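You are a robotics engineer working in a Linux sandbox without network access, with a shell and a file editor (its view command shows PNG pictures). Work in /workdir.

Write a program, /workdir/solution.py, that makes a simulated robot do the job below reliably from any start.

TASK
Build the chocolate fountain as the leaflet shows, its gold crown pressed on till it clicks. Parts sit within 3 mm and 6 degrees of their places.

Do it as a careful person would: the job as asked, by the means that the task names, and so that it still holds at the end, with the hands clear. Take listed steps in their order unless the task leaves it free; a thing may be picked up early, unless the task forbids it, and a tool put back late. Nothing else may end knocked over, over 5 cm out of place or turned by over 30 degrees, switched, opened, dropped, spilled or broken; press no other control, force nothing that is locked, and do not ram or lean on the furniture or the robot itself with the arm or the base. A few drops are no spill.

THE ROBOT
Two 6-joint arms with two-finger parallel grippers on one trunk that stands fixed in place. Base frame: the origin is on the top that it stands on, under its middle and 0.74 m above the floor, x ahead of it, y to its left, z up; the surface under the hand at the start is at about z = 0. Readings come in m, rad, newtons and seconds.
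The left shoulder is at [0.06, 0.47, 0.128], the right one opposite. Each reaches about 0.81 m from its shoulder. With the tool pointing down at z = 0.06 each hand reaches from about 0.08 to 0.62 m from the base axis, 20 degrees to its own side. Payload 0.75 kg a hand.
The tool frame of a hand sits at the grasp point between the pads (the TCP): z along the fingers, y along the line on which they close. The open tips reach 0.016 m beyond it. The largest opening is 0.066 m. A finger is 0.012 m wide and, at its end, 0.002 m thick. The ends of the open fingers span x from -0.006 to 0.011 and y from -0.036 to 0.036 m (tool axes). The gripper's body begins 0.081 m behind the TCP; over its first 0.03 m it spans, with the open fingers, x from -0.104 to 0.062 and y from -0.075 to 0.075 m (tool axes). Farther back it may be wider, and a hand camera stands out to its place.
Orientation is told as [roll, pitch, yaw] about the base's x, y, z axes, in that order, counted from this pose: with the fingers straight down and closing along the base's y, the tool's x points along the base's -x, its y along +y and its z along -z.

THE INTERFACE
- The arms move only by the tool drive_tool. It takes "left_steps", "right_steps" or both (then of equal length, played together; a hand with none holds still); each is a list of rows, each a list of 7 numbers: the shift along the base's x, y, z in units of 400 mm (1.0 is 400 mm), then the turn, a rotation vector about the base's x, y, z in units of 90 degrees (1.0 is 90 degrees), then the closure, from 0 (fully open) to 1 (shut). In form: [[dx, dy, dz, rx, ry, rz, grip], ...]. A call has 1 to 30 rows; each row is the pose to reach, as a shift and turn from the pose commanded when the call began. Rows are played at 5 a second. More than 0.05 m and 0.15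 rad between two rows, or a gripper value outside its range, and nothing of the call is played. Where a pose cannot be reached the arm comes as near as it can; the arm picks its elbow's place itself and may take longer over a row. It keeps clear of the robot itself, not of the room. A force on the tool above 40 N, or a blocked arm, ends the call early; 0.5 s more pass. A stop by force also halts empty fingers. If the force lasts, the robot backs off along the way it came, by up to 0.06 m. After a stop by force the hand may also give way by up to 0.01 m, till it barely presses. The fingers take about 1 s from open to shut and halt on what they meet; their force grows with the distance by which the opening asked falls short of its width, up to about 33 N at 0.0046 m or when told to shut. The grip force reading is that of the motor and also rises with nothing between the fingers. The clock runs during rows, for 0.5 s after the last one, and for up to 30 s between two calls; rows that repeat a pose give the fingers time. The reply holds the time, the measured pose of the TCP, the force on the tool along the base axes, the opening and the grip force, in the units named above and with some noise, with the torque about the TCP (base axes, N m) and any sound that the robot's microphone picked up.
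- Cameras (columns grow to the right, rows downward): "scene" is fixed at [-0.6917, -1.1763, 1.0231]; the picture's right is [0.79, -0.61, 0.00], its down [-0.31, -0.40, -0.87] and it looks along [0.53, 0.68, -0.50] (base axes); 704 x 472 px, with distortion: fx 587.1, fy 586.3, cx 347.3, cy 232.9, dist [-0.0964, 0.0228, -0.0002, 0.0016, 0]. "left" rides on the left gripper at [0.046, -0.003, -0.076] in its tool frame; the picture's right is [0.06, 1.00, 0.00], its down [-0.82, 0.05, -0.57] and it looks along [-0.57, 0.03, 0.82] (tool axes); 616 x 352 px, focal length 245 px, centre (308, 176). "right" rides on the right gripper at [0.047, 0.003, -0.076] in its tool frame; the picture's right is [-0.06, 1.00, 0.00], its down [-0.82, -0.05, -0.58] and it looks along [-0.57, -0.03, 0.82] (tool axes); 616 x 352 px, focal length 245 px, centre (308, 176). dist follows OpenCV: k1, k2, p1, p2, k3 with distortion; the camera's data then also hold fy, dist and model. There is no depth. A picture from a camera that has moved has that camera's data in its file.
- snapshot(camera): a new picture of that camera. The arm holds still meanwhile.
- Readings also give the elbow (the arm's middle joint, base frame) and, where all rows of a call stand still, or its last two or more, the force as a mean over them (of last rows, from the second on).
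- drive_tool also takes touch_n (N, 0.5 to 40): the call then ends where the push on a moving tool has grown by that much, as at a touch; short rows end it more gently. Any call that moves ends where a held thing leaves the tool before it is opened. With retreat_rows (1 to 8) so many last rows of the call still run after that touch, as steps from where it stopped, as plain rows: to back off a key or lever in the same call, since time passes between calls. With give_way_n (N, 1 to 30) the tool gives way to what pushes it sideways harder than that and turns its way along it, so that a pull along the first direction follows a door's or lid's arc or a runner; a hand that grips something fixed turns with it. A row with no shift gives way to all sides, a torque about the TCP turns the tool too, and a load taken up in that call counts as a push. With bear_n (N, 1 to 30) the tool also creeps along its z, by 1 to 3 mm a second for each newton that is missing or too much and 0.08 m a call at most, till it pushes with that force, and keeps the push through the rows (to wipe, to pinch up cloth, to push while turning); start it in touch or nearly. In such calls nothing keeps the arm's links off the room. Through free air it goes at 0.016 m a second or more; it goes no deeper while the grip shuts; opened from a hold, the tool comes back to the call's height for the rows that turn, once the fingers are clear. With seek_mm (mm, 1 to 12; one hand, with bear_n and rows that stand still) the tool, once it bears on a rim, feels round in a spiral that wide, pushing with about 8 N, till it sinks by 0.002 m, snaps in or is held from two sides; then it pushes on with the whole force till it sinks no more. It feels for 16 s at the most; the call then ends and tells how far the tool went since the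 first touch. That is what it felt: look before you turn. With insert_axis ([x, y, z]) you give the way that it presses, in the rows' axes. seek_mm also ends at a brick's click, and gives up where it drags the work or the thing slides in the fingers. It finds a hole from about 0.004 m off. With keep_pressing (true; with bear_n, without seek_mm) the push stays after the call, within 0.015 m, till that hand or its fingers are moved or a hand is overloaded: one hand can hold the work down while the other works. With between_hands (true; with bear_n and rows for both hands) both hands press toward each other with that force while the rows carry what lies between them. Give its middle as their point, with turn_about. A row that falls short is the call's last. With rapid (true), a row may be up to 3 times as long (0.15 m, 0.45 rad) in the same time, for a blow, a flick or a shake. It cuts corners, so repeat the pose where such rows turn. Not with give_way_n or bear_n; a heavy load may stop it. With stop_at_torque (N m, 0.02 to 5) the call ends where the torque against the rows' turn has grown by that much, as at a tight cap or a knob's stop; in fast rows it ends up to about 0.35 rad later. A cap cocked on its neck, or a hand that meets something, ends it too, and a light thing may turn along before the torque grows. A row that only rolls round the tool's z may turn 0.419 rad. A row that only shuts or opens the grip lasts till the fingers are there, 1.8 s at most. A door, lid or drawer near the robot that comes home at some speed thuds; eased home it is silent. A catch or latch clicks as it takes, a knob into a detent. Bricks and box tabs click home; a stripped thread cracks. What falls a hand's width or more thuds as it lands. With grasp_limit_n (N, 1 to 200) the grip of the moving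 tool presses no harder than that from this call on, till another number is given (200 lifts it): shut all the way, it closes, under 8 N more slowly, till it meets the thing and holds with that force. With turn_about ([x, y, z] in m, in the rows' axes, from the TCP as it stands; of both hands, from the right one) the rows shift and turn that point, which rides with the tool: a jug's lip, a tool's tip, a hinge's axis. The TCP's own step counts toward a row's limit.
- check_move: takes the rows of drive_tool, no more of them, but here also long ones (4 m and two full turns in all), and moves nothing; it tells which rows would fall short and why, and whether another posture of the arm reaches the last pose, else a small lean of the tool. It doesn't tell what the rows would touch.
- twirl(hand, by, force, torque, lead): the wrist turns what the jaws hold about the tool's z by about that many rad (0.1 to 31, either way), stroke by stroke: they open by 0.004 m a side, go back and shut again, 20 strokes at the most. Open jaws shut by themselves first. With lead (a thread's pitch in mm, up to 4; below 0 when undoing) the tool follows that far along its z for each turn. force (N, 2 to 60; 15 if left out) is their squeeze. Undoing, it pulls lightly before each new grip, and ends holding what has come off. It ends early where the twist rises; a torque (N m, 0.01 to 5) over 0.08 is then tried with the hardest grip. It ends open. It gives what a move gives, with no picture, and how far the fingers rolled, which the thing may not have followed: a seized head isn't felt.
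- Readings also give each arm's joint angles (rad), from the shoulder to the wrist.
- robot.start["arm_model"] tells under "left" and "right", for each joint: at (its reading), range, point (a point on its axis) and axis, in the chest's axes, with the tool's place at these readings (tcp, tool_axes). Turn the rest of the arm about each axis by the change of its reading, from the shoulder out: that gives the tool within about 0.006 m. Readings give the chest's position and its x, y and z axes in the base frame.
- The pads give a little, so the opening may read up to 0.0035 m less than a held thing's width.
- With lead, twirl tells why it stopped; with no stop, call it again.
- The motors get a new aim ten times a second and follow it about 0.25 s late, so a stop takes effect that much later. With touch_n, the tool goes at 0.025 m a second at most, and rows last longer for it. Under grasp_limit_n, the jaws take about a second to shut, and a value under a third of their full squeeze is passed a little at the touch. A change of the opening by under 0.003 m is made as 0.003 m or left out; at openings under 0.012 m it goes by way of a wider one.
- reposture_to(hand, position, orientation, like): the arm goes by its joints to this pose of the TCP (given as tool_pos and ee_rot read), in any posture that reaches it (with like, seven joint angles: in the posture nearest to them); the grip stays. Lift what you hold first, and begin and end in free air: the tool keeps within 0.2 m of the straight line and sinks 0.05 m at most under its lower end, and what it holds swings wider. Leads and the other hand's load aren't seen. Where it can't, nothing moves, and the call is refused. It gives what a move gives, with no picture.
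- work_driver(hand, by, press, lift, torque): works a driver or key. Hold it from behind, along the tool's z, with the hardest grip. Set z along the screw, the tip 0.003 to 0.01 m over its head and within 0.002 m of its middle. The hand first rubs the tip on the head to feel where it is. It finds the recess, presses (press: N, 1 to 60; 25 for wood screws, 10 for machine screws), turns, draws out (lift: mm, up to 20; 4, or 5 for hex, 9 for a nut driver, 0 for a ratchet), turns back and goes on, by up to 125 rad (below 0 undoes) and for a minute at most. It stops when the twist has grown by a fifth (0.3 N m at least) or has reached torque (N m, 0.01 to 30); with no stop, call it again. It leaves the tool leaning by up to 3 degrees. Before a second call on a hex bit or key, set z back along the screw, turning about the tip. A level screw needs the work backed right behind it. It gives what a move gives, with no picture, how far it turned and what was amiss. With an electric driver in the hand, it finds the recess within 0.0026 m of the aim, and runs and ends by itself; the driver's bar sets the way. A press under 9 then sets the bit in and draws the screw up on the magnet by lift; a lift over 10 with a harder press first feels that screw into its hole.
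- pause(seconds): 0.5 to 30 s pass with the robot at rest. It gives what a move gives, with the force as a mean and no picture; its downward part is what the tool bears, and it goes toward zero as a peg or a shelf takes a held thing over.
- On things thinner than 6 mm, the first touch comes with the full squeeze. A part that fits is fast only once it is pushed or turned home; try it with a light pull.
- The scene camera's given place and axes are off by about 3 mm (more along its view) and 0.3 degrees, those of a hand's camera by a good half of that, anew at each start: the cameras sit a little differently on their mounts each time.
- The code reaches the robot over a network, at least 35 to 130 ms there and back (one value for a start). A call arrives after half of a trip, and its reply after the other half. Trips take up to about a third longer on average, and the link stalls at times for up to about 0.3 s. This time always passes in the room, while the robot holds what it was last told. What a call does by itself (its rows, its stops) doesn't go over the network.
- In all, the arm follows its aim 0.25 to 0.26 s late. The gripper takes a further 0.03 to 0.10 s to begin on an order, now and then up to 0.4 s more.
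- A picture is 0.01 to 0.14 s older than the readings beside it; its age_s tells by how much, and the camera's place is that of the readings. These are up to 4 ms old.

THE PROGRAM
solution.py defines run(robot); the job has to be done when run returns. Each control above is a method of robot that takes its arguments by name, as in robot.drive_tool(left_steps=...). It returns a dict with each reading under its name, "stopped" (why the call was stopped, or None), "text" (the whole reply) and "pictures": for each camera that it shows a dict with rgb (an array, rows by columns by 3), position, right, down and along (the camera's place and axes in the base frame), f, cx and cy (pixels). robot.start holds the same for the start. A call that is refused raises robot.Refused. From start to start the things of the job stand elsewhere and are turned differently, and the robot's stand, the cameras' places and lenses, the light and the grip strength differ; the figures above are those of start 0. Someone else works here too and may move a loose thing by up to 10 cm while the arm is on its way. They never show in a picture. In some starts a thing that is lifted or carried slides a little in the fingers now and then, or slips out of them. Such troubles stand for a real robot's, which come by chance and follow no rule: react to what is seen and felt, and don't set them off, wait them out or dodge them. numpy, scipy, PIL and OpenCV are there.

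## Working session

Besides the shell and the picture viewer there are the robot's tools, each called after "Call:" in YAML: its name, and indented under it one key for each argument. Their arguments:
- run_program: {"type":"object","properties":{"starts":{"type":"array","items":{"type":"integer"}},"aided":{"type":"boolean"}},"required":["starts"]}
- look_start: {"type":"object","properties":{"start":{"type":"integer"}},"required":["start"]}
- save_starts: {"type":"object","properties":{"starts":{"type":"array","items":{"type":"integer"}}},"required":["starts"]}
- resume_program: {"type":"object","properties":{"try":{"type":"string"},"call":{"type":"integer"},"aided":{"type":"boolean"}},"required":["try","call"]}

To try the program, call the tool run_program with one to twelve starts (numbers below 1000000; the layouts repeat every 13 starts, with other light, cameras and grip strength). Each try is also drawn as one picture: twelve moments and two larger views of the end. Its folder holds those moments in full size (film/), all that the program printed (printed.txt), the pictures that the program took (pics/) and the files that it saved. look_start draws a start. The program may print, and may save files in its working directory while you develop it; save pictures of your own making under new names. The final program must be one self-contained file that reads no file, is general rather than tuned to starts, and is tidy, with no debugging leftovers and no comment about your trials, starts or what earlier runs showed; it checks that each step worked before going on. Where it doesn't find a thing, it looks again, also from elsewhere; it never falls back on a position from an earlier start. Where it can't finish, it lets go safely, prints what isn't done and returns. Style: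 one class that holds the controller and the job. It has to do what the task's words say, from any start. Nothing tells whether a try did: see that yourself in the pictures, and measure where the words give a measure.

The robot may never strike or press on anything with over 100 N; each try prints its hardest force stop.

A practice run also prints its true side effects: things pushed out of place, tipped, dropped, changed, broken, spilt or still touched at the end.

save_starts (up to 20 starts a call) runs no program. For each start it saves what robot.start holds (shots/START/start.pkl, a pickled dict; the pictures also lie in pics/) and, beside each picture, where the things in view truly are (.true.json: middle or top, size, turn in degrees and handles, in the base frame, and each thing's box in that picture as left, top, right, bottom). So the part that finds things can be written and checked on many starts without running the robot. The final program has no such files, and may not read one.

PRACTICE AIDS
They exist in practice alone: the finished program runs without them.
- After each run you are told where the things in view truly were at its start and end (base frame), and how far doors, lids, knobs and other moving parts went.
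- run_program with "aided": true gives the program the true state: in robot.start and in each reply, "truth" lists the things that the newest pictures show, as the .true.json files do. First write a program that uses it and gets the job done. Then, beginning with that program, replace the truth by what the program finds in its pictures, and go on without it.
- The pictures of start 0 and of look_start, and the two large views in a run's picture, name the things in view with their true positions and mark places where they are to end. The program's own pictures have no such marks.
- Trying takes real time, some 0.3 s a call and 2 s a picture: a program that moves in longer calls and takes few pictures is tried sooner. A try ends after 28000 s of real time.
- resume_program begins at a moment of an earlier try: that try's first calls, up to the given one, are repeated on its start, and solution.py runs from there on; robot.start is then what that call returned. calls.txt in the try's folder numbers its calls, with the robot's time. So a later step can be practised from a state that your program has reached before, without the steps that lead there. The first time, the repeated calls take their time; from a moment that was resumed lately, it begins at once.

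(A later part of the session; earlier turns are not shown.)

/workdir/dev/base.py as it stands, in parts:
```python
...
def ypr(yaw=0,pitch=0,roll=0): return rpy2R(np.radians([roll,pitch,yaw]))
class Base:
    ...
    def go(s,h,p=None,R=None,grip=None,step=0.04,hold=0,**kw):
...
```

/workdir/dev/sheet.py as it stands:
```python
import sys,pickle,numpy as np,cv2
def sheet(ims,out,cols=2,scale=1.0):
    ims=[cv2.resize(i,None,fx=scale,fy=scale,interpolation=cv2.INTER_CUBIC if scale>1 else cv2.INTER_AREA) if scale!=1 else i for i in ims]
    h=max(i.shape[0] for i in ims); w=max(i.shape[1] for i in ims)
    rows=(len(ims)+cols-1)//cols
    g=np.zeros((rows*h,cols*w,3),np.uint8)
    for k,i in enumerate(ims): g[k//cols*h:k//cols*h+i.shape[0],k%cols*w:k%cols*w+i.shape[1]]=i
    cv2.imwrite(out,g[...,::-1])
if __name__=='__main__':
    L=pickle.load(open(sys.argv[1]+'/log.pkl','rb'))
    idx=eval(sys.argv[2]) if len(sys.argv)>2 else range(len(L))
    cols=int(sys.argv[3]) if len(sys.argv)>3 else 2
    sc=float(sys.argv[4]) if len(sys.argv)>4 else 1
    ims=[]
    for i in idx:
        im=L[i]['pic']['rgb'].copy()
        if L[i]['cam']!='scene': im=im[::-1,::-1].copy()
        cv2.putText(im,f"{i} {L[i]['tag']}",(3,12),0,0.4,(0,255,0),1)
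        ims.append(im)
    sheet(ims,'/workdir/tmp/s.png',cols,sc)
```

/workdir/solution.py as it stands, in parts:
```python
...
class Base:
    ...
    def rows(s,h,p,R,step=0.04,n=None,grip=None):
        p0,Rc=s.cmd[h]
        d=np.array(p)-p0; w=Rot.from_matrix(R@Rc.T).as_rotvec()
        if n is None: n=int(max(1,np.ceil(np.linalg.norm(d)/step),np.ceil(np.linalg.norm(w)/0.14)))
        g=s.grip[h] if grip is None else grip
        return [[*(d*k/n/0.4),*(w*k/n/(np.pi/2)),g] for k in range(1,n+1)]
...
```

View /workdir/tmp/s1.png

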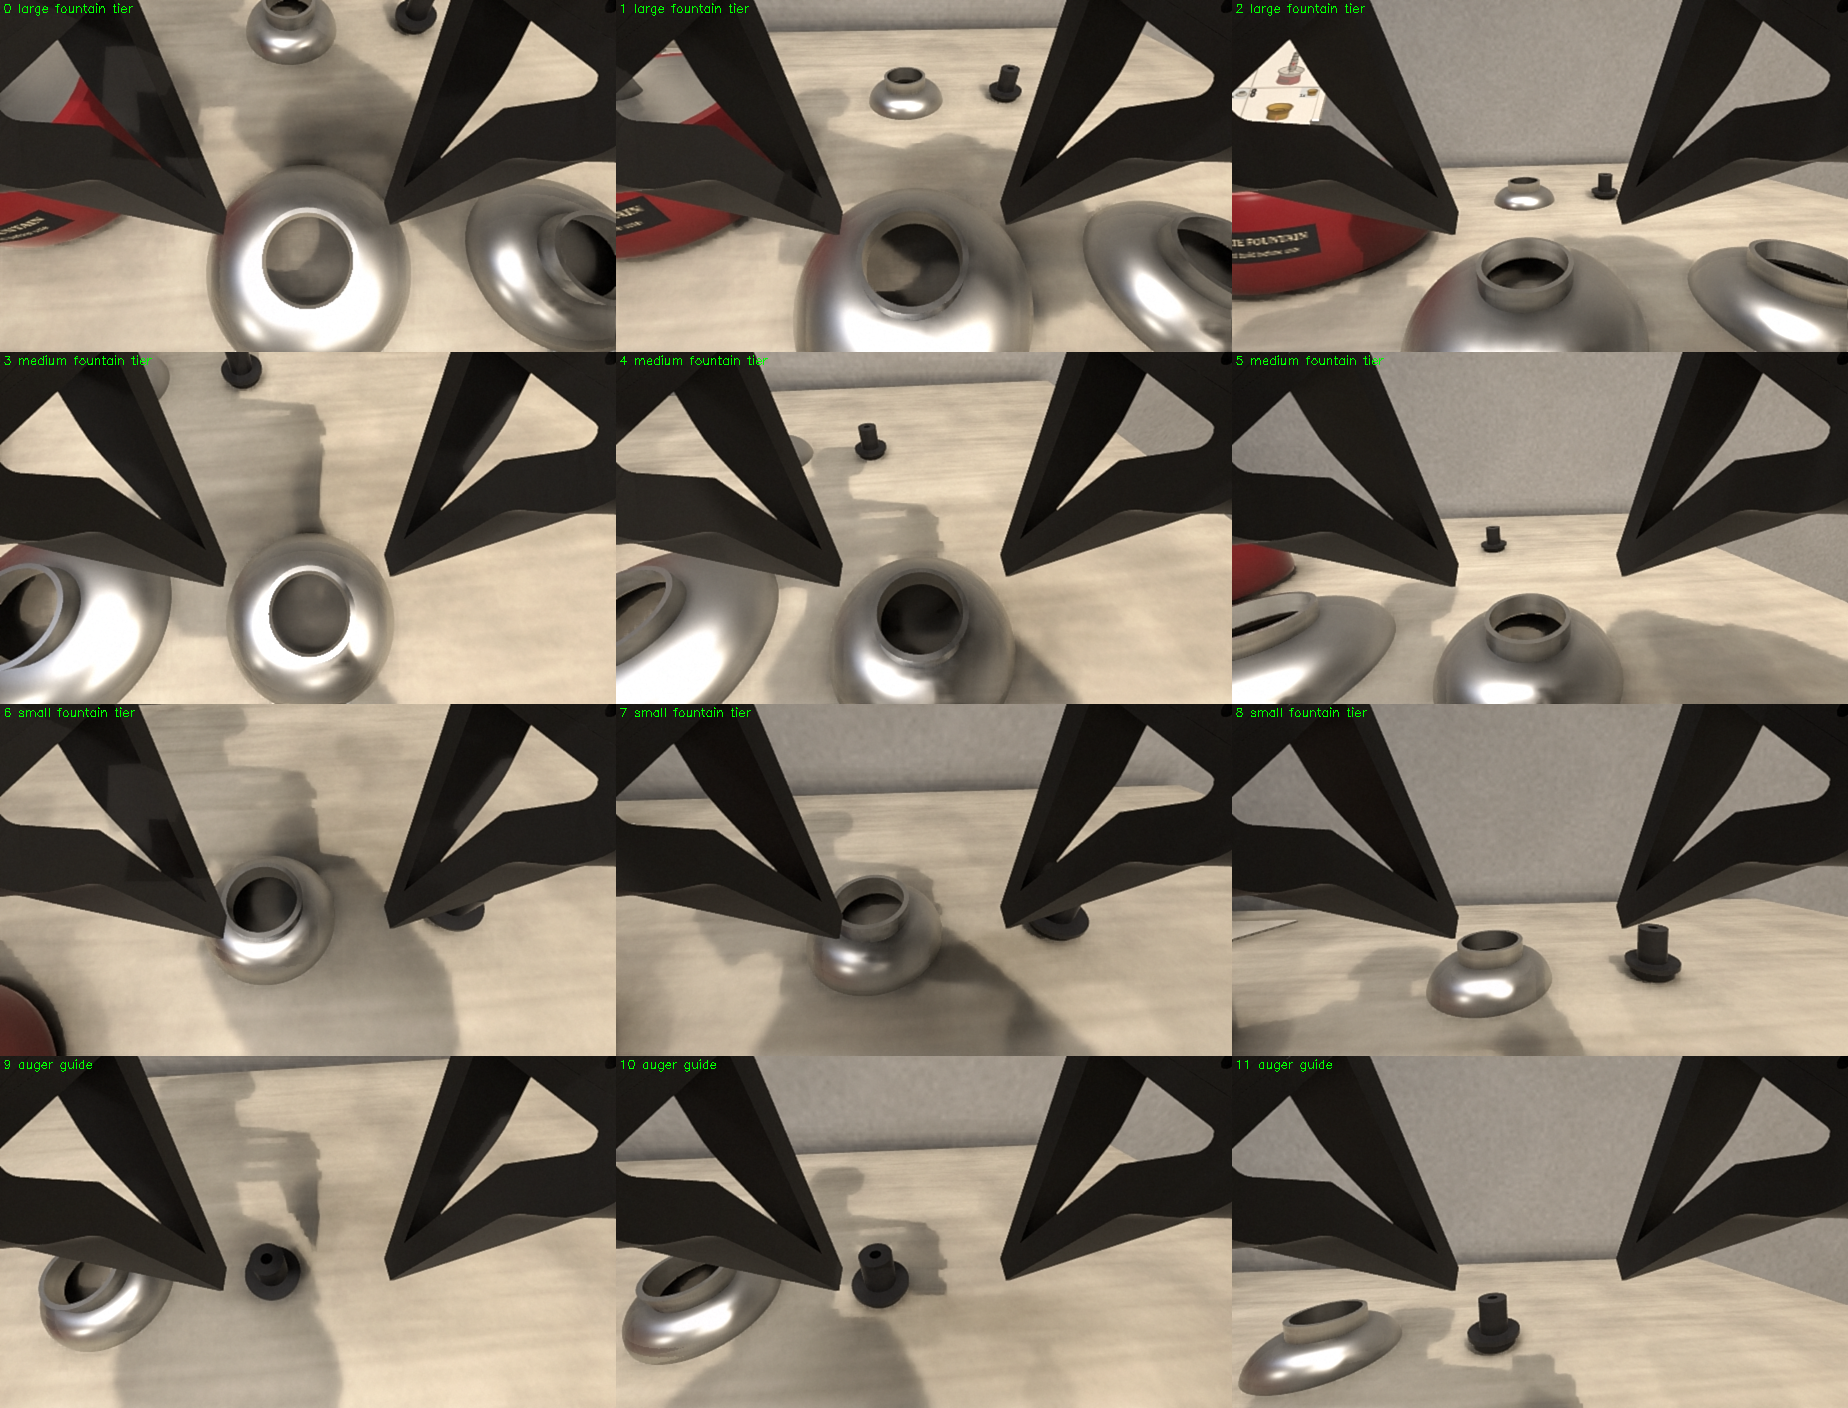

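View /workdir/tmp/s.png

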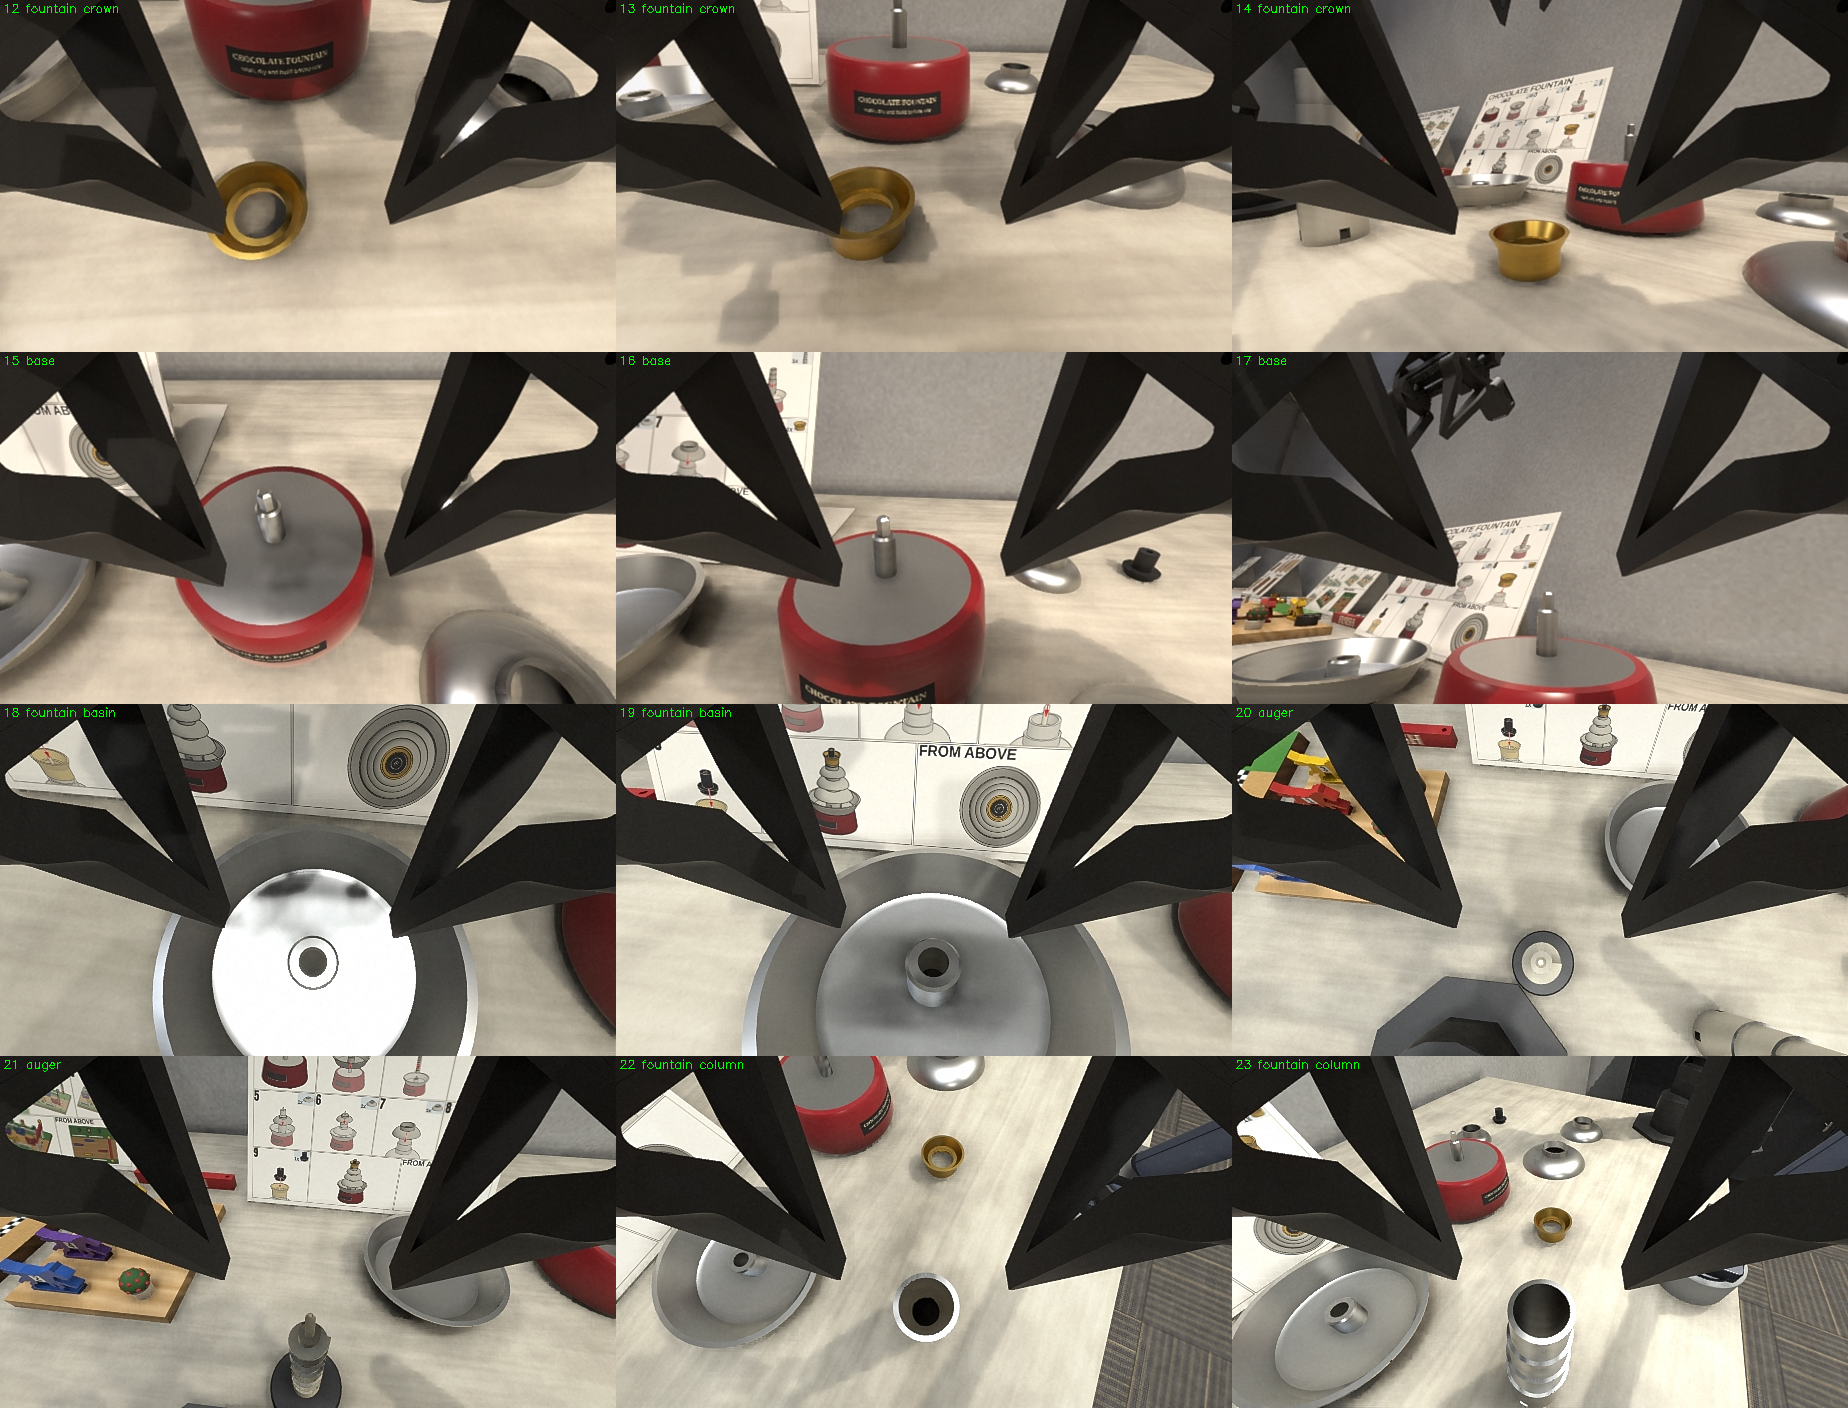

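```bash
cd /workdir; cat > dev/crop.py <<'E'
import sys,pickle,numpy as np,cv2
sys.path.insert(0,'/workdir/dev')
from sheet import sheet
L=pickle.load(open(sys.argv[1]+'/log.pkl','rb'))
items=eval(sys.argv[2]); half=int(sys.argv[3]); sc=float(sys.argv[4]); cols=int(sys.argv[5])
ims=[]
for i,x,y in items:
    im=L[i]['pic']['rgb']
    if L[i]['cam']!='scene': im=im[::-1,::-1]
    im=cv2.copyMakeBorder(np.ascontiguousarray(im),half,half,half,half,0)
    ims.append(im[y:y+2*half,x:x+2*half])
sheet(ims,'/workdir/tmp/s.png',cols,sc)
E
python3 dev/crop.py runs/004_start0 "[(15,270,165),(16,270,190),(17,315,270),(20,310,258),(21,310,305),(11,262,265)]" 50 5 3
```

```text
(no output)
```

View /workdir/tmp/s.png

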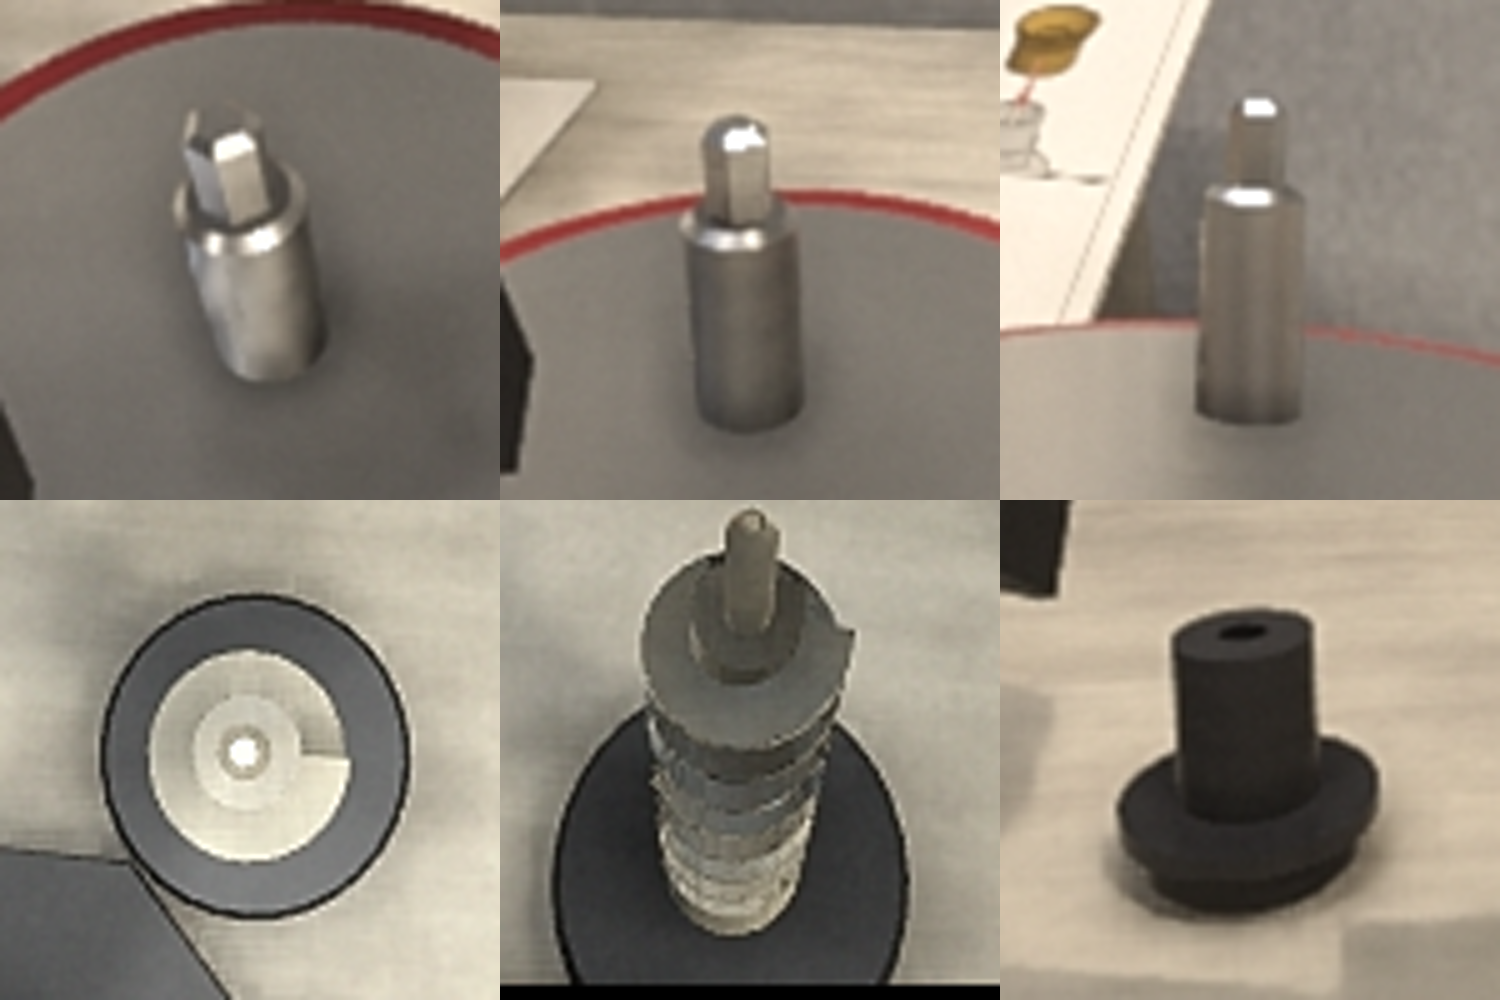

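```bash
cd /workdir; cat > dev/e3.py <<'E'
def run(robot):
    b=Base(robot); h='right'
    rec=[]
    def note(tag):
        r=b.last; rec.append((tag,b.cmd[h][0].copy(),b.cmd[h][1].copy(),{k:v for k,v in r.items() if k not in('pictures','truth')}))
    P=np.array([0.375,-0.05,0.2]); R=ypr(0,0)
    b.go(h,P,R,hold=2); note('at')
    for ax in range(3):
        e=np.eye(3)[ax]
        for k in list(range(1,9))+list(range(7,-9,-1))+list(range(-7,1)):
            b.go(h,P+e*k*0.0015,R); note(f'ax{ax}')
    # settle in time
    for k in range(3):
        b.last=robot.pause(seconds=1.0); note('pause')
    r=b.go(h,[0.51,-0.17,0.25],ypr(0,15)); print(r['text']); note('far')
    r=robot.check_move(right_steps=[[0.2,0,0,0,0,0,0]]); print(r)
    r=b.go(h,P,R); print(r['text']); note('back')
    r=b.go(h,P-[0,0,0.02],R,touch_n=3); print(r['text'])
    pickle.dump(rec,open('rec.pkl','wb'))
E
cat dev/base.py dev/e3.py > solution.py
```

```text
(no output)
```

Call:
run_program:
  starts: [0]
  aided: true

```text
start 0: the program ran to its end; ended at 83 s after 104 calls; force stops 0; side effects: none; picture: runs/005_start0/film.png
truly, at the start (base frame, m): fountain basin middle [0.345, 0.249, 0.018], turned -85.0 degrees; auger middle [0.189, 0.402, 0.093], turned -88.0 degrees; fountain column middle [0.132, 0.208, 0.078], turned 180.0 degrees; large fountain tier middle [0.279, -0.175, 0.017], turned -81.0 degrees; medium fountain tier middle [0.271, -0.334, 0.016], turned 89.0 degrees; small fountain tier middle [0.485, -0.17, 0.014], turned -71.0 degrees; auger guide middle [0.483, -0.284, 0.017], turned -136.0 degrees; fountain crown middle [0.2, 0.016, 0.013], turned 160.0 degrees; fountain base middle [0.375, 0.0, 0.058], turned -90.0 degrees;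 fountain leaflet middle [0.56, 0.327, 0.133], turned -91.0 degrees; auger holder middle [0.189, 0.402, 0.017], turned -88.0 degrees
truly, at the end (base frame, m): fountain basin middle [0.345, 0.249, 0.018], turned -85.0 degrees; auger middle [0.189, 0.402, 0.093], turned -88.0 degrees; fountain column middle [0.132, 0.208, 0.078], turned 180.0 degrees; large fountain tier middle [0.279, -0.175, 0.017], turned -81.0 degrees; medium fountain tier middle [0.271, -0.334, 0.016], turned 89.0 degrees; small fountain tier middle [0.485, -0.17, 0.014], turned -71.0 degrees; auger guide middle [0.483, -0.284, 0.017], turned -136.0 degrees; fountain crown middle [0.2, 0.016, 0.013], turned 160.0 degrees; fountain base middle [0.375, 0.0, 0.058], turned -90.0 degrees; fountain leaflet middle [0.56, 0.327, 0.133], turned -91.0 degrees; auger holder middle [0.189, 0.402, 0.017], turned -88.0 degrees
 'yaw': -71.0, 'tilt': 0, 'foot_top_z': [0.0, 0.028]}, {'name': 'auger guide', 'centre': [0.483, -0.284, 0.017], 'size': [0.037, 0.037, 0.034], 'yaw': -136.0, 'tilt': 0, 'foot_top_z': [0.0, 0.034]}, {'name': 'fountain crown', 'centre': [0.2, 0.016, 0.013], 'size': [0.058, 0.058, 0.026], 'yaw': 160.0, 'tilt': 0, 'foot_top_z': [0.0, 0.026]}, {'name': 'fountain base', 'centre': [0.375, 0.0, 0.058], 'size': [0.16, 0.16, 0.115], 'yaw': -90.0, 'tilt': 0, 'foot_top_z': [0.0, 0.115]}, {'name': 'fountain leaflet', 'centre': [0.56, 0.327, 0.133], 'size': [0.42, 0.193, 0.265], 'yaw': -91.0, 'tilt': 0, 'foot_top_z': [0.0, 0.265]}, {'name': 'auger holder', 'centre': [0.189, 0.402, 0.017], 'size': [0.072, 0.072, 0.033], 'yaw': -88.0, 'tilt': 0, 'foot_top_z': [0.0, 0.033]}], 'pictures': {}}
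time_s: 81.5
left_tool_pos: [0.3302, 0.1296, 0.2748]
left_ee_rot: [0.012, 0.007, 0.0]
left_ft_force: [0.3, -1.5, 0.7]
left_moment: [0.12, 0.15, -0.04]
left_finger_gap: 0.0661
left_finger_force: 0.1
left_joint angles: [0.901, 0.309, 0.0, 0.997, -0.002, 1.852, 0.899]
left_elbow: [0.1519, 0.3539, 0.396]
right_tool_pos: [0.2831, 0.0266, 0.1628]
right_ee_rot: [-0.003, -0.171, 0.007]
right_ft_force: [-4.2, -13.5, -3.9]
right_moment: [-0.11, 0.17, -0.01]
right_finger_gap: 0.0661
right_finger_force: 0.0
right_joint angles: [1.208, 0.674, 0.0, 0.784, -0.161, 1.625, 1.187]
right_elbow: [0.1431, -0.2519, 0.3249]
right joints allow a turn about the tool's z of: [1.745, -4.189]
chest position: [-0.0002, -0.0, 0.128]
chest axes: [[1.0, 0.0, 0.0], [0.0, 1.0, 0.0], [0.0, 0.0, 1.0]]
time_s: 82.5
left_tool_pos: [0.3302, 0.1296, 0.2748]
left_ee_rot: [0.012, 0.007, 0.0]
left_ft_force: [0.3, 0.7, 0.7]
left_moment: [0.05, 0.15, -0.04]
left_finger_gap: 0.0661
left_finger_force: 0.1
left_joint angles: [0.901, 0.309, 0.0, 0.997, -0.002, 1.852, 0.899]
left_elbow: [0.1519, 0.3539, 0.396]
right_tool_pos: [0.2832, 0.0267, 0.1659]
right_ee_rot: [-0.002, -0.174, 0.002]
right_ft_force: [-6.3, -18.5, -6.9]
right_moment: [0.31, 0.01, 0.01]
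right_finger_gap: 0.0661
right_finger_force: 0.0
right_joint angles: [1.208, 0.674, 0.0, 0.773, -0.162, 1.634, 1.189]
right_elbow: [0.1431, -0.2519, 0.3249]
right joints allow a turn about the tool's z of: [1.745, -4.189]
chest position: [-0.0002, -0.0, 0.128]
chest axes: [[1.0, 0.0, 0.0], [0.0, 1.0, 0.0], [0.0, 0.0, 1.0]]
stopped in row 1 (right hand): the force on the tool changed by as much as was asked; the commanded pose now lies on the row's line, as far along as the tool got
```

```bash
cd /workdir; grep -v -E "^(left|right|chest|time)_?" runs/005_start0/printed.txt | cut -c1-600; python3 -c "
import pickle,numpy as np
np.set_printoptions(precision=1,suppress=True,linewidth=200)
rec=pickle.load(open('runs/005_start0/rec.pkl','rb'))
P=rec[0][1]
for i,(t,p,R,r) in enumerate(rec):
    if i%2==0 or i>95: print(t,(p-P)*1e3,(np.array(r['right_tool_pos'])-P)*1e3,np.array(r['right_ee_rot'])*1e3,r['right_joint angles'],r['right_ft_force'])
"
```

```text
{'stopped': None, 'text': 'right hand would fall short: row 1 (row 1: the arm is stretched; short by 0.079 m and 0.0 rad; no clear posture reaches the last pose from here; it does with the tool turned by [0.367, -0.367, -0.035] rad about the base axes)', 'right hand would fall short': 'row 1 (row 1: the arm is stretched; short by 0.079 m and 0.0 rad; no clear posture reaches the last pose from here; it does with the tool turned by [0.367, -0.367, -0.035] rad about the base axes)', 'truth': [{'name': 'fountain basin', 'centre': [0.345, 0.249, 0.018], 'size': [0.182, 0.182, 0.035], 'yaw': -85.0,
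stopped in row 1 (right hand): the force on the tool changed by as much as was asked; the commanded pose now lies on the row's line, as far along as the tool got
at [0. 0. 0.] [ 0.1 -2.  -0.1] [ 2. -2.  2.] [0.925, 0.665, 0.0, 0.663, 0.0, 1.813, 0.923] [-14.3, -18.9, -9.5]
ax0 [3. 0. 0.] [ 0.9 -0.9  0.6] [ 2. -2.  2.] [0.925, 0.675, 0.0, 0.642, 0.0, 1.822, 0.923] [-13.9, -18.0, -9.9]
ax0 [6. 0. 0.] [3.9 0.5 0.1] [ 2. -2.  0.] [0.922, 0.696, 0.0, 0.606, 0.0, 1.838, 0.922] [-14.7, -18.8, -9.4]
ax0 [9. 0. 0.] [6.9 0.  0.5] [ 2. -2.  0.] [0.916, 0.71, 0.0, 0.579, 0.0, 1.852, 0.916] [-15.7, -18.2, -9.0]
ax0 [12.  0.  0.] [9.9 0.4 0.1] [ 2. -2. -2.] [0.913, 0.726, 0.0, 0.552, 0.0, 1.862, 0.913] [-15.0, -19.2, -9.4]
ax0 [9. 0. 0.] [ 9.3 -0.1 -4.4] [-5.  5. -2.] [0.913, 0.726, 0.0, 0.565, 0.0, 1.857, 0.913] [7.9, 10.1, 6.7]
ax0 [6. 0. 0.] [  7.7   0.3 -12.4] [-18.  14.   0.] [0.916, 0.728, 0.0, 0.593, 0.0, 1.845, 0.915] [13.7, 16.8, 7.7]
ax0 [3. 0. 0.] [  5.3   0.9 -18.5] [-26.  21.   0.] [0.922, 0.723, 0.0, 0.62, 0.0, 1.833, 0.92] [17.1, 23.2, 7.4]
ax0 [0. 0. 0.] [  1.7   0.4 -18.9] [-28.  21.   0.] [0.925, 0.707, 0.0, 0.653, 0.0, 1.817, 0.923] [17.1, 21.3, 7.4]
ax0 [-3.  0.  0.] [ -0.9   0.6 -17.9] [-28.  21.   2.] [0.93, 0.698, 0.0, 0.665, 0.0, 1.813, 0.927] [16.7, 21.6, 6.6]
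ax0 [-6.  0.  0.] [ -4.    0.3 -18.5] [-28.  19.   2.] [0.934, 0.682, 0.0, 0.695, 0.0, 1.798, 0.932] [16.7, 21.2, 6.3]
ax0 [-9.  0.  0.] [ -6.2   0.8 -17.8] [-26.  19.   0.] [0.937, 0.675, 0.0, 0.705, 0.0, 1.796, 0.937] [16.8, 20.8, 6.4]
ax0 [-12.   0.   0.] [-10.2   0.4 -17.5] [-28.  19.   0.] [0.944, 0.66, 0.0, 0.731, 0.0, 1.784, 0.942] [15.3, 20.7, 6.7]
ax0 [-9.  0.  0.] [-10.    0.5 -17. ] [-26.  19.   0.] [0.944, 0.658, 0.0, 0.731, 0.0, 1.784, 0.942] [-2.8, -3.3, -6.3]
ax0 [-6.  0.  0.] [-7.7  0.5 -9.9] [-14.  10.   0.] [0.941, 0.658, 0.0, 0.709, 0.0, 1.792, 0.939] [-6.9, -9.7, -7.9]
ax0 [-3.  0.  0.] [-5.6  0.5 -3.3] [-4.  2.  0.] [0.937, 0.658, 0.0, 0.688, 0.0, 1.801, 0.935] [-12.1, -15.5, -8.5]
ax0 [0. 0. 0.] [-2.3  0.1  0.1] [ 1. -2.  0.] [0.93, 0.667, 0.0, 0.658, 0.0, 1.815, 0.93] [-14.4, -18.8, -8.9]
ax1 [0. 3. 0.] [-0.5  1.9  0.2] [ 1. -2.  0.] [0.93, 0.684, 0.0, 0.627, 0.0, 1.829, 0.93] [-14.4, -18.8, -9.7]
ax1 [0. 6. 0.] [-0.3  3.7  0.5] [ 1. -2.  2.] [0.932, 0.7, 0.0, 0.599, 0.0, 1.843, 0.93] [-14.3, -18.5, -9.9]
ax1 [0. 9. 0.] [0.8 7.  0.4] [ 1. -2.  2.] [0.934, 0.724, 0.0, 0.552, 0.0, 1.862, 0.932] [-13.8, -20.0, -8.9]
ax1 [ 0. 12.  0.] [ 0.6 10.5  0.2] [ 1. -2.  0.] [0.939, 0.752, 0.0, 0.503, 0.0, 1.887, 0.937] [-14.3, -18.7, -8.8]
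ax1 [0. 9. 0.] [ 0.5 10.3 -9. ] [-12.   9.   0.] [0.939, 0.754, 0.0, 0.532, 0.0, 1.871, 0.937] [10.1, 13.2, 6.7]
ax1 [0. 6. 0.] [ -0.6   8.4 -19.2] [-28.  21.   0.] [0.937, 0.747, 0.0, 0.579, 0.0, 1.852, 0.937] [16.6, 22.8, 7.6]
ax1 [0. 3. 0.] [ -0.2   6.4 -19.4] [-28.  19.   0.] [0.935, 0.733, 0.0, 0.606, 0.0, 1.838, 0.934] [16.7, 23.8, 7.4]
ax1 [0. 0. 0.] [ -1.2   2.7 -18.8] [-28.  21.   0.] [0.932, 0.709, 0.0, 0.648, 0.0, 1.82, 0.93] [15.6, 22.6, 7.7]
ax1 [ 0. -3.  0.] [ -0.2  -0.1 -18.3] [-28.  19.   0.] [0.927, 0.695, 0.0, 0.672, 0.0, 1.81, 0.927] [15.0, 21.6, 7.4]
ax1 [ 0. -6.  0.] [ -0.5  -2.7 -17.9] [-28.  19.   0.] [0.925, 0.679, 0.0, 0.698, 0.0, 1.798, 0.923] [16.1, 23.0, 7.8]
ax1 [ 0. -9.  0.] [ -0.6  -5.9 -17.8] [-28.  21.   0.] [0.922, 0.663, 0.0, 0.728, 0.0, 1.785, 0.922] [14.7, 21.4, 6.3]
ax1 [  0. -12.   0.] [ -0.4  -9.  -17.6] [-26.  19.  -2.] [0.918, 0.648, 0.0, 0.754, 0.0, 1.775, 0.918] [15.2, 21.7, 8.1]
ax1 [ 0. -9.  0.] [ -0.1  -9.  -16.7] [-24.  19.  -2.] [0.918, 0.648, 0.0, 0.752, 0.0, 1.773, 0.918] [-2.9, -4.6, -5.9]
ax1 [ 0. -6.  0.] [ 0.6 -7.5 -8. ] [-10.   7.   0.] [0.918, 0.646, 0.0, 0.724, 0.0, 1.785, 0.918] [-8.4, -12.7, -7.6]
ax1 [ 0. -3.  0.] [ 0.2 -4.7  0.2] [ 2. -2.  0.] [0.922, 0.651, 0.0, 0.688, 0.0, 1.801, 0.92] [-13.9, -18.9, -9.4]
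ax1 [0. 0. 0.] [ 0.  -1.6  0.4] [ 2. -2.  2.] [0.925, 0.668, 0.0, 0.654, 0.0, 1.817, 0.923] [-13.4, -19.0, -9.5]
ax2 [0. 0. 3.] [-0.1 -1.3  1.7] [0. 0. 2.] [0.925, 0.672, 0.0, 0.642, 0.0, 1.826, 0.923] [-10.8, -16.8, -8.1]
ax2 [0. 0. 6.] [ 0.  -1.1  4.7] [0. 0. 2.] [0.927, 0.679, 0.0, 0.621, 0.0, 1.841, 0.923] [-12.1, -15.3, -8.2]
ax2 [0. 0. 9.] [ 0.3 -0.6  9.1] [ 2. -2.  2.] [0.927, 0.695, 0.0, 0.578, 0.0, 1.868, 0.923] [-13.2, -17.5, -9.0]
ax2 [ 0.  0. 12.] [-0.1 -1.2 10.7] [0. 0. 2.] [0.927, 0.695, 0.0, 0.572, 0.0, 1.874, 0.923] [-12.7, -19.7, -9.9]
ax2 [0. 0. 9.] [-0.1 -0.4  8.6] [0. 0. 2.] [0.927, 0.695, 0.0, 0.578, 0.0, 1.869, 0.923] [4.9, 4.4, 5.6]
ax2 [0. 0. 6.] [0.2 0.  0.5] [-9.  5.  2.] [0.927, 0.696, 0.0, 0.604, 0.0, 1.852, 0.923] [8.7, 10.8, 7.2]
ax2 [0. 0. 3.] [ 0.6  0.5 -6.6] [-14.   9.   2.] [0.927, 0.696, 0.0, 0.628, 0.0, 1.834, 0.925] [11.5, 14.7, 7.1]
ax2 [0. 0. 0.] [ 0.7  1.  -9.4] [-14.  11.   2.] [0.927, 0.696, 0.0, 0.639, 0.0, 1.826, 0.925] [10.8, 14.8, 6.6]
ax2 [ 0.  0. -3.] [  1.    1.4 -14.6] [-18.  12.   2.] [0.927, 0.695, 0.0, 0.658, 0.0, 1.81, 0.925] [12.8, 16.1, 6.9]
ax2 [ 0.  0. -6.] [  0.9   1.1 -21.5] [-23.  18.   2.] [0.927, 0.695, 0.0, 0.682, 0.0, 1.794, 0.925] [14.4, 19.1, 7.2]
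ax2 [ 0.  0. -9.] [  0.8   1.  -27.4] [-28.  19.   2.] [0.927, 0.693, 0.0, 0.705, 0.0, 1.777, 0.925] [15.8, 22.0, 7.2]
ax2 [  0.   0. -12.] [  0.5   0.7 -30.9] [-28.  21.   2.] [0.927, 0.688, 0.0, 0.726, 0.0, 1.763, 0.925] [13.6, 18.1, 4.6]
ax2 [ 0.  0. -9.] [  0.2   0.6 -27.8] [-26.  19.   2.] [0.927, 0.688, 0.0, 0.717, 0.0, 1.772, 0.925] [-3.1, -4.4, -5.8]
ax2 [ 0.  0. -6.] [  0.    0.2 -22.6] [-25.  17.   2.] [0.927, 0.686, 0.0, 0.7, 0.0, 1.784, 0.925] [-4.2, -6.0, -6.9]
ax2 [ 0.  0. -3.] [  0.4   0.5 -14.5] [-16.  10.   2.] [0.927, 0.686, 0.0, 0.674, 0.0, 1.801, 0.925] [-6.4, -8.9, -8.6]
ax2 [0. 0. 0.] [-0.1  0.  -9.7] [-12.   9.   2.] [0.927, 0.686, 0.0, 0.658, 0.0, 1.815, 0.925] [-9.4, -12.6, -7.7]
pause [0. 0. 0.] [ 0.   0.1 -9.2] [-12.   9.   2.] [0.927, 0.686, 0.0, 0.656, 0.0, 1.815, 0.925] [-7.1, -10.5, -6.9]
pause [0. 0. 0.] [-0.1  0.4 -8.9] [-12.   9.   2.] [0.929, 0.686, 0.0, 0.656, 0.0, 1.815, 0.925] [-6.2, -8.7, -6.2]
pause [0. 0. 0.] [-0.1  0.4 -8.5] [-11.   7.   2.] [0.929, 0.686, 0.0, 0.654, 0.0, 1.815, 0.925] [-6.0, -7.8, -4.6]
far [ 135. -120.   50.] [ 42.8 -41.   16.8] [ 7. 78. -1.] [0.791, 0.81, 0.0, 0.333, 0.07, 2.049, 0.822] [-11.5, -11.6, -5.7]
back [0. 0. 0.] [-91.9  76.6 -37.2] [  -3. -171.    7.] [1.208, 0.674, 0.0, 0.784, -0.161, 1.625, 1.187] [-4.2, -13.5, -3.9]
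```

```bash
cd /workdir; cat > tmp/k.py <<'E'
import pickle,numpy as np,sys
sys.path.insert(0,'dev')
from base import *
np.set_printoptions(precision=4,suppress=True,linewidth=200)
for s in (0,5):
  d=pickle.load(open(f'shots/{s}/start.pkl','rb'))
  for h in ('left','right'):
    m=d['arm_model'][h]
    A=np.array(m['axis']);P=np.array(m['point']);q=np.array(m['at'])
    tcp=np.array(m['tcp']);R=np.array(m['tool_axes']).T
    for j in range(7):
        if j==2: continue
        Q=Rot.from_rotvec(-q[j]*A[j]/np.linalg.norm(A[j])).as_matrix()
        for k in range(j+1,7):
            A[k]=Q@A[k];P[k]=P[j]+Q@(P[k]-P[j])
        tcp=P[j]+Q@(tcp-P[j]);R=Q@R
    print(h,'\n',np.c_[A,P],tcp,'\n',R)
E
python3 tmp/k.py
```

```text
left 
 [[ 0.      0.     -1.      0.06    0.47   -0.048 ]
 [-0.      1.      0.      0.06    0.47   -0.    ]
 [ 0.      0.      0.      0.06    0.47   -0.    ]
 [-0.      1.      0.      0.1196  0.47    0.3001]
 [ 0.0001 -0.     -1.      0.1195  0.47    0.5   ]
 [-0.      1.     -0.      0.1195  0.4699  0.6   ]
 [ 0.      0.0001 -1.      0.1194  0.47    0.7048]] [0.1194 0.47   0.7999] 
 [[ 1.      0.0006 -0.0008]
 [-0.0007  1.     -0.0001]
 [ 0.0008  0.0001  1.    ]]
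right 
 [[ 0.      0.      1.      0.06   -0.47   -0.048 ]
 [ 0.      0.9999  0.      0.06   -0.47    0.    ]
 [ 0.      0.      0.      0.06   -0.47    0.    ]
 [ 0.      0.9999  0.      0.1195 -0.47    0.3   ]
 [ 0.0001 -0.      1.0001  0.1196 -0.47    0.5   ]
 [-0.      1.     -0.0001  0.1196 -0.47    0.6   ]
 [ 0.0001  0.0001  1.      0.1196 -0.47    0.7047]] [ 0.1195 -0.47    0.7997] 
 [[ 1.     -0.001  -0.0007]
 [ 0.0009  1.      0.0001]
 [ 0.0007 -0.0001  1.    ]]
left 
 [[ 0.      0.     -1.      0.06    0.47   -0.048 ]
 [ 0.      1.      0.      0.06    0.47    0.    ]
 [ 0.      0.      0.      0.06    0.47    0.    ]
 [ 0.      1.      0.      0.1195  0.47    0.3001]
 [ 0.0001 -0.0001 -1.      0.1195  0.47    0.5   ]
 [ 0.0001  1.     -0.0001  0.1195  0.4701  0.6   ]
 [ 0.0001 -0.0001 -1.      0.1195  0.47    0.7047]] [0.1193 0.47   0.7997] 
 [[ 1.      0.0009 -0.0009]
 [-0.0009  1.      0.0001]
 [ 0.0009 -0.0001  1.    ]]
right 
 [[ 0.      0.      1.      0.06   -0.47   -0.048 ]
 [ 0.0001  1.      0.      0.06   -0.47    0.    ]
 [ 0.      0.      0.      0.06   -0.47    0.    ]
 [ 0.0001  1.      0.      0.1196 -0.47    0.3   ]
 [-0.      0.      1.      0.1195 -0.47    0.5   ]
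 [ 0.      1.     -0.      0.1196 -0.47    0.6   ]
 [-0.      0.0001  1.      0.1195 -0.4699  0.7047]] [ 0.1194 -0.4699  0.7997] 
 [[ 1.     -0.0008 -0.0008]
 [ 0.0008  1.      0.0001]
 [ 0.0008 -0.0001  1.    ]]
```

```bash
cd /workdir; cat > dev/kin.py <<'E'
import numpy as np, cv2, pickle, time, os, sys
from scipy.spatial.transform import Rotation as Rot
np.set_printoptions(precision=4,suppress=True,linewidth=200)
R0=np.diag([-1.,1,-1])
def Rz(a): c,s=np.cos(a),np.sin(a); return np.array([[c,-s,0],[s,c,0],[0,0,1.]])
def Ry(a): c,s=np.cos(a),np.sin(a); return np.array([[c,0,s],[0,1.,0],[-s,0,c]])
def rpy2R(r): return Rot.from_euler('xyz',r).as_matrix()@R0
def rv(R): return Rot.from_matrix(R).as_rotvec()
def ex(w): return cv2.Rodrigues(np.asarray(w,float))[0]
def att(yaw,tilt,flip=False):
    R=Rz(yaw)@Ry(-tilt)@R0
    return R@Rz(np.pi) if flip else R
LO=np.array([-3.054,-1.815,0.035,-3.054,-1.833,-3.054]);HI=np.array([3.054,1.222,3.107,3.054,2.199,3.054])
UP=np.array([0.0595,0,0.3])
class Kin:
    def __init__(s,h):
        s.h=h; s.sg=-1 if h=='left' else 1; s.S=np.array([0.06,-0.47*s.sg,0.128])
    def chain(s,q):
        g=s.sg; A=Rz(g*q[0]); B=A@Ry(q[1]); e=s.S+B@UP; C=B@Ry(q[2]); w=e+C[:,2]*0.3
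        D=C@Rz(g*q[3]); E=D@Ry(q[4]); R=E@Rz(g*q[5]); p=w+R[:,2]*0.1998
        ax=np.array([[0,0,g],A[:,1],A[:,1],g*C[:,2],D[:,1],g*R[:,2]]); pt=np.array([s.S,s.S,e,w,w,w])
        return p,R,ax,pt
    def fk(s,q): return s.chain(q)[:2]
    def jac(s,q):
        p,R,ax,pt=s.chain(q); return np.vstack([np.cross(ax,p-pt).T,ax.T])
    def ik(s,p,R,near=None,margin=0.0):
        g=s.sg; w=p-R[:,2]*0.1998-s.S; a=np.arctan2(w[1],w[0]); r=np.hypot(w[0],w[1]); L1=np.hypot(UP[0],UP[2]); b=np.arctan2(UP[0],UP[2])
        c=(w@w-L1*L1-0.09)/(2*L1*0.3)
        if abs(c)>1: return None
        e=np.arccos(c); q1=np.arctan2(r,w[2])-np.arctan2(0.3*np.sin(e),L1+0.3*c)-b; q2=e+b
        M=(Rz(a)@Ry(q1+q2)).T@R
        t=np.arccos(np.clip(M[2,2],-1,1)); u=np.arctan2(M[1,2],M[0,2]); v=np.arctan2(M[2,1],-M[2,0])
        wrap=lambda x:(x+np.pi)%(2*np.pi)-np.pi
        out=[np.array([g*a,q1,q2,g*wrap(u+k*np.pi),t*(1-2*k),g*wrap(v+k*np.pi)]) for k in (0,1)]
        out=[q for q in out if np.all(q>LO+margin) and np.all(q<HI-margin)]
        if not out: return None
        return min(out,key=lambda q:np.abs(q-near).sum() if near is not None else abs(q[3]))
class Dev:
    def __init__(s,robot):
        s.robot=robot; s.last=robot.start; s.log=[]; s.rec=[]
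        s.k={h:Kin(h) for h in ('left','right')}
        s.qc={h:s.q(h) for h in s.k}; s.grip={h:0. for h in s.k}
        s.T={}; s.truth(robot.start)
    def truth(s,r):
        for t in r.get('truth',[]): s.T[t['name']]=t
    def pose(s,h): return np.array(s.last[h+'_tool_pos'],float), rpy2R(s.last[h+'_ee_rot'])
    def q(s,h):
        q=np.delete(np.array(s.last[h+'_joint angles'],float),2)
        p,R=s.pose(h); k=s.k[h]
        q2=k.ik(p,R,q,-0.05)
        return q2 if q2 is not None and np.abs(q2-q).max()<0.02 else q
    def play(s,h,qs,hold=0,**kw):
        k=s.k[h]; path=[]; q0=s.qc[h]
        for q in qs:
            n=1
            while True:
                seg=[q0+(q-q0)*i/n for i in range(n+1)]; P=[k.fk(x) for x in seg]
                if all(np.linalg.norm(a[0]-b[0])<0.045 and np.linalg.norm(rv(a[1]@b[1].T))<0.14 for a,b in zip(P,P[1:])) and np.abs(q-q0).max()/n<0.2: break
                n+=1
            path+=seg[1:]; q0=q
        path+=[path[-1]]*hold
        for i in range(0,len(path),30):
            p0,Rc=k.fk(s.qc[h]); rows=[]
            for q in path[i:i+30]:
                p,R=k.fk(q); rows.append([float(x) for x in (*((p-p0)/0.4),*(rv(R@Rc.T)/(np.pi/2)),s.grip[h])])
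            qb=s.q(h); qcb=s.qc[h]
            s.last=s.robot.drive_tool(**{h+'_steps':rows},**kw); s.qc[h]=path[i:i+30][-1]
            s.rec.append(dict(h=h,path=np.array(path[i:i+30]),qb=qb,qcb=qcb,qc=s.qc[h],q=s.q(h),F=np.r_[s.last[h+'_ft_force'],s.last[h+'_moment']],t=s.last['time_s']))
            extra=[l for l in s.last['text'].split('\n') if not l.startswith(('left_','right_','chest','time_s')) and 'joints allow' not in l]
            if extra: print('   !',h,extra)
        return s.last
    def go(s,h,p,R,**kw):
        q=s.k[h].ik(np.array(p,float),R,s.qc[h],0.03)
        if q is None: print('no ik',h,p); return None
        return s.play(h,[q],**kw)
    def line(s,h,p,R=None,step=0.02,**kw):
        k=s.k[h]; p0,Rc=k.fk(s.qc[h]); R=Rc if R is None else R; w=rv(R@Rc.T); p=np.array(p,float)
        n=int(max(1,np.ceil(np.linalg.norm(p-p0)/step),np.ceil(np.linalg.norm(w)/0.12))); qs=[]; q=s.qc[h]
        for i in range(1,n+1):
            q=k.ik(p0+(p-p0)*i/n,ex(w*i/n)@Rc,q)
            if q is None: print('no ik line',h,p); return None
            qs.append(q)
        return s.play(h,qs,**kw)
    def setgrip(s,h,g,**kw):
        s.grip[h]=g; return s.play(h,[s.qc[h]],**kw)
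    def snap(s,cam,tag=''):
        r=s.robot.snapshot(camera=cam); s.truth(r)
        s.log.append(dict(tag=tag,cam=cam,pic=r['pictures'][cam],last={k:v for k,v in s.last.items() if k not in('pictures','truth')},truth=r.get('truth'),qc=dict(s.qc),q={h:s.q(h) for h in s.k}))
        return r
    def save(s):
        pickle.dump(s.log,open('log.pkl','wb')); pickle.dump(s.rec,open('rec.pkl','wb'))
    def campose(s,tgt,dist,yaw,tilt,off=0.4,flip=False):
        R=att(yaw,tilt,flip); ray=np.array([-0.57,0,0.82])-off*np.array([-0.82,0,-0.57]); ray/=np.linalg.norm(ray)
        return np.array(tgt)-R@(np.array([0.046,0,-0.076])+ray*dist),R
E
cat > dev/e4.py <<'E'
def run(robot):
    d=Dev(robot); rng=np.random.default_rng(1)
    B=np.array(d.T['fountain base']['centre']); B[2]=0.08
    park={'left':[0.25,0.35,0.33],'right':[0.25,-0.35,0.33]}
    for h in d.k: d.go(h,park[h],att(0,0.3))
    for h in d.k:
        k=d.k[h]; y0=np.arctan2(B[1]-k.S[1],B[0]-k.S[0]); n=0
        while n<26:
            p,R=d.campose(B,rng.uniform(0.17,0.28),y0+rng.uniform(-0.7,0.7),rng.uniform(-0.2,0.9),off=rng.uniform(0.2,0.4))
            q=k.ik(p,R,d.qc[h],0.1)
            if q is None or p[2]<0.165 or q[2]<0.5 or abs(q[3])>1.5: continue
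            if min(k.fk(d.qc[h]+(q-d.qc[h])*t)[0][2] for t in np.linspace(0,1,10))<0.155: continue
            d.play(h,[q],hold=2); d.snap(h,h); n+=1
            if n%6==0:
                # same place again, reached from the other side
                for sg in (1,-1):
                    dq=np.array([.05,-.03,-.06,.06,-.06,.06])*sg*(1 if sg>0 else 0.8)
                    d.play(h,[q+dq,q],hold=2); d.snap(h,h+' rev')
        d.go(h,park[h],att(0,0.3))
    d.save()
E
cat dev/kin.py dev/e4.py > solution.py
```

```text
(no output)
```

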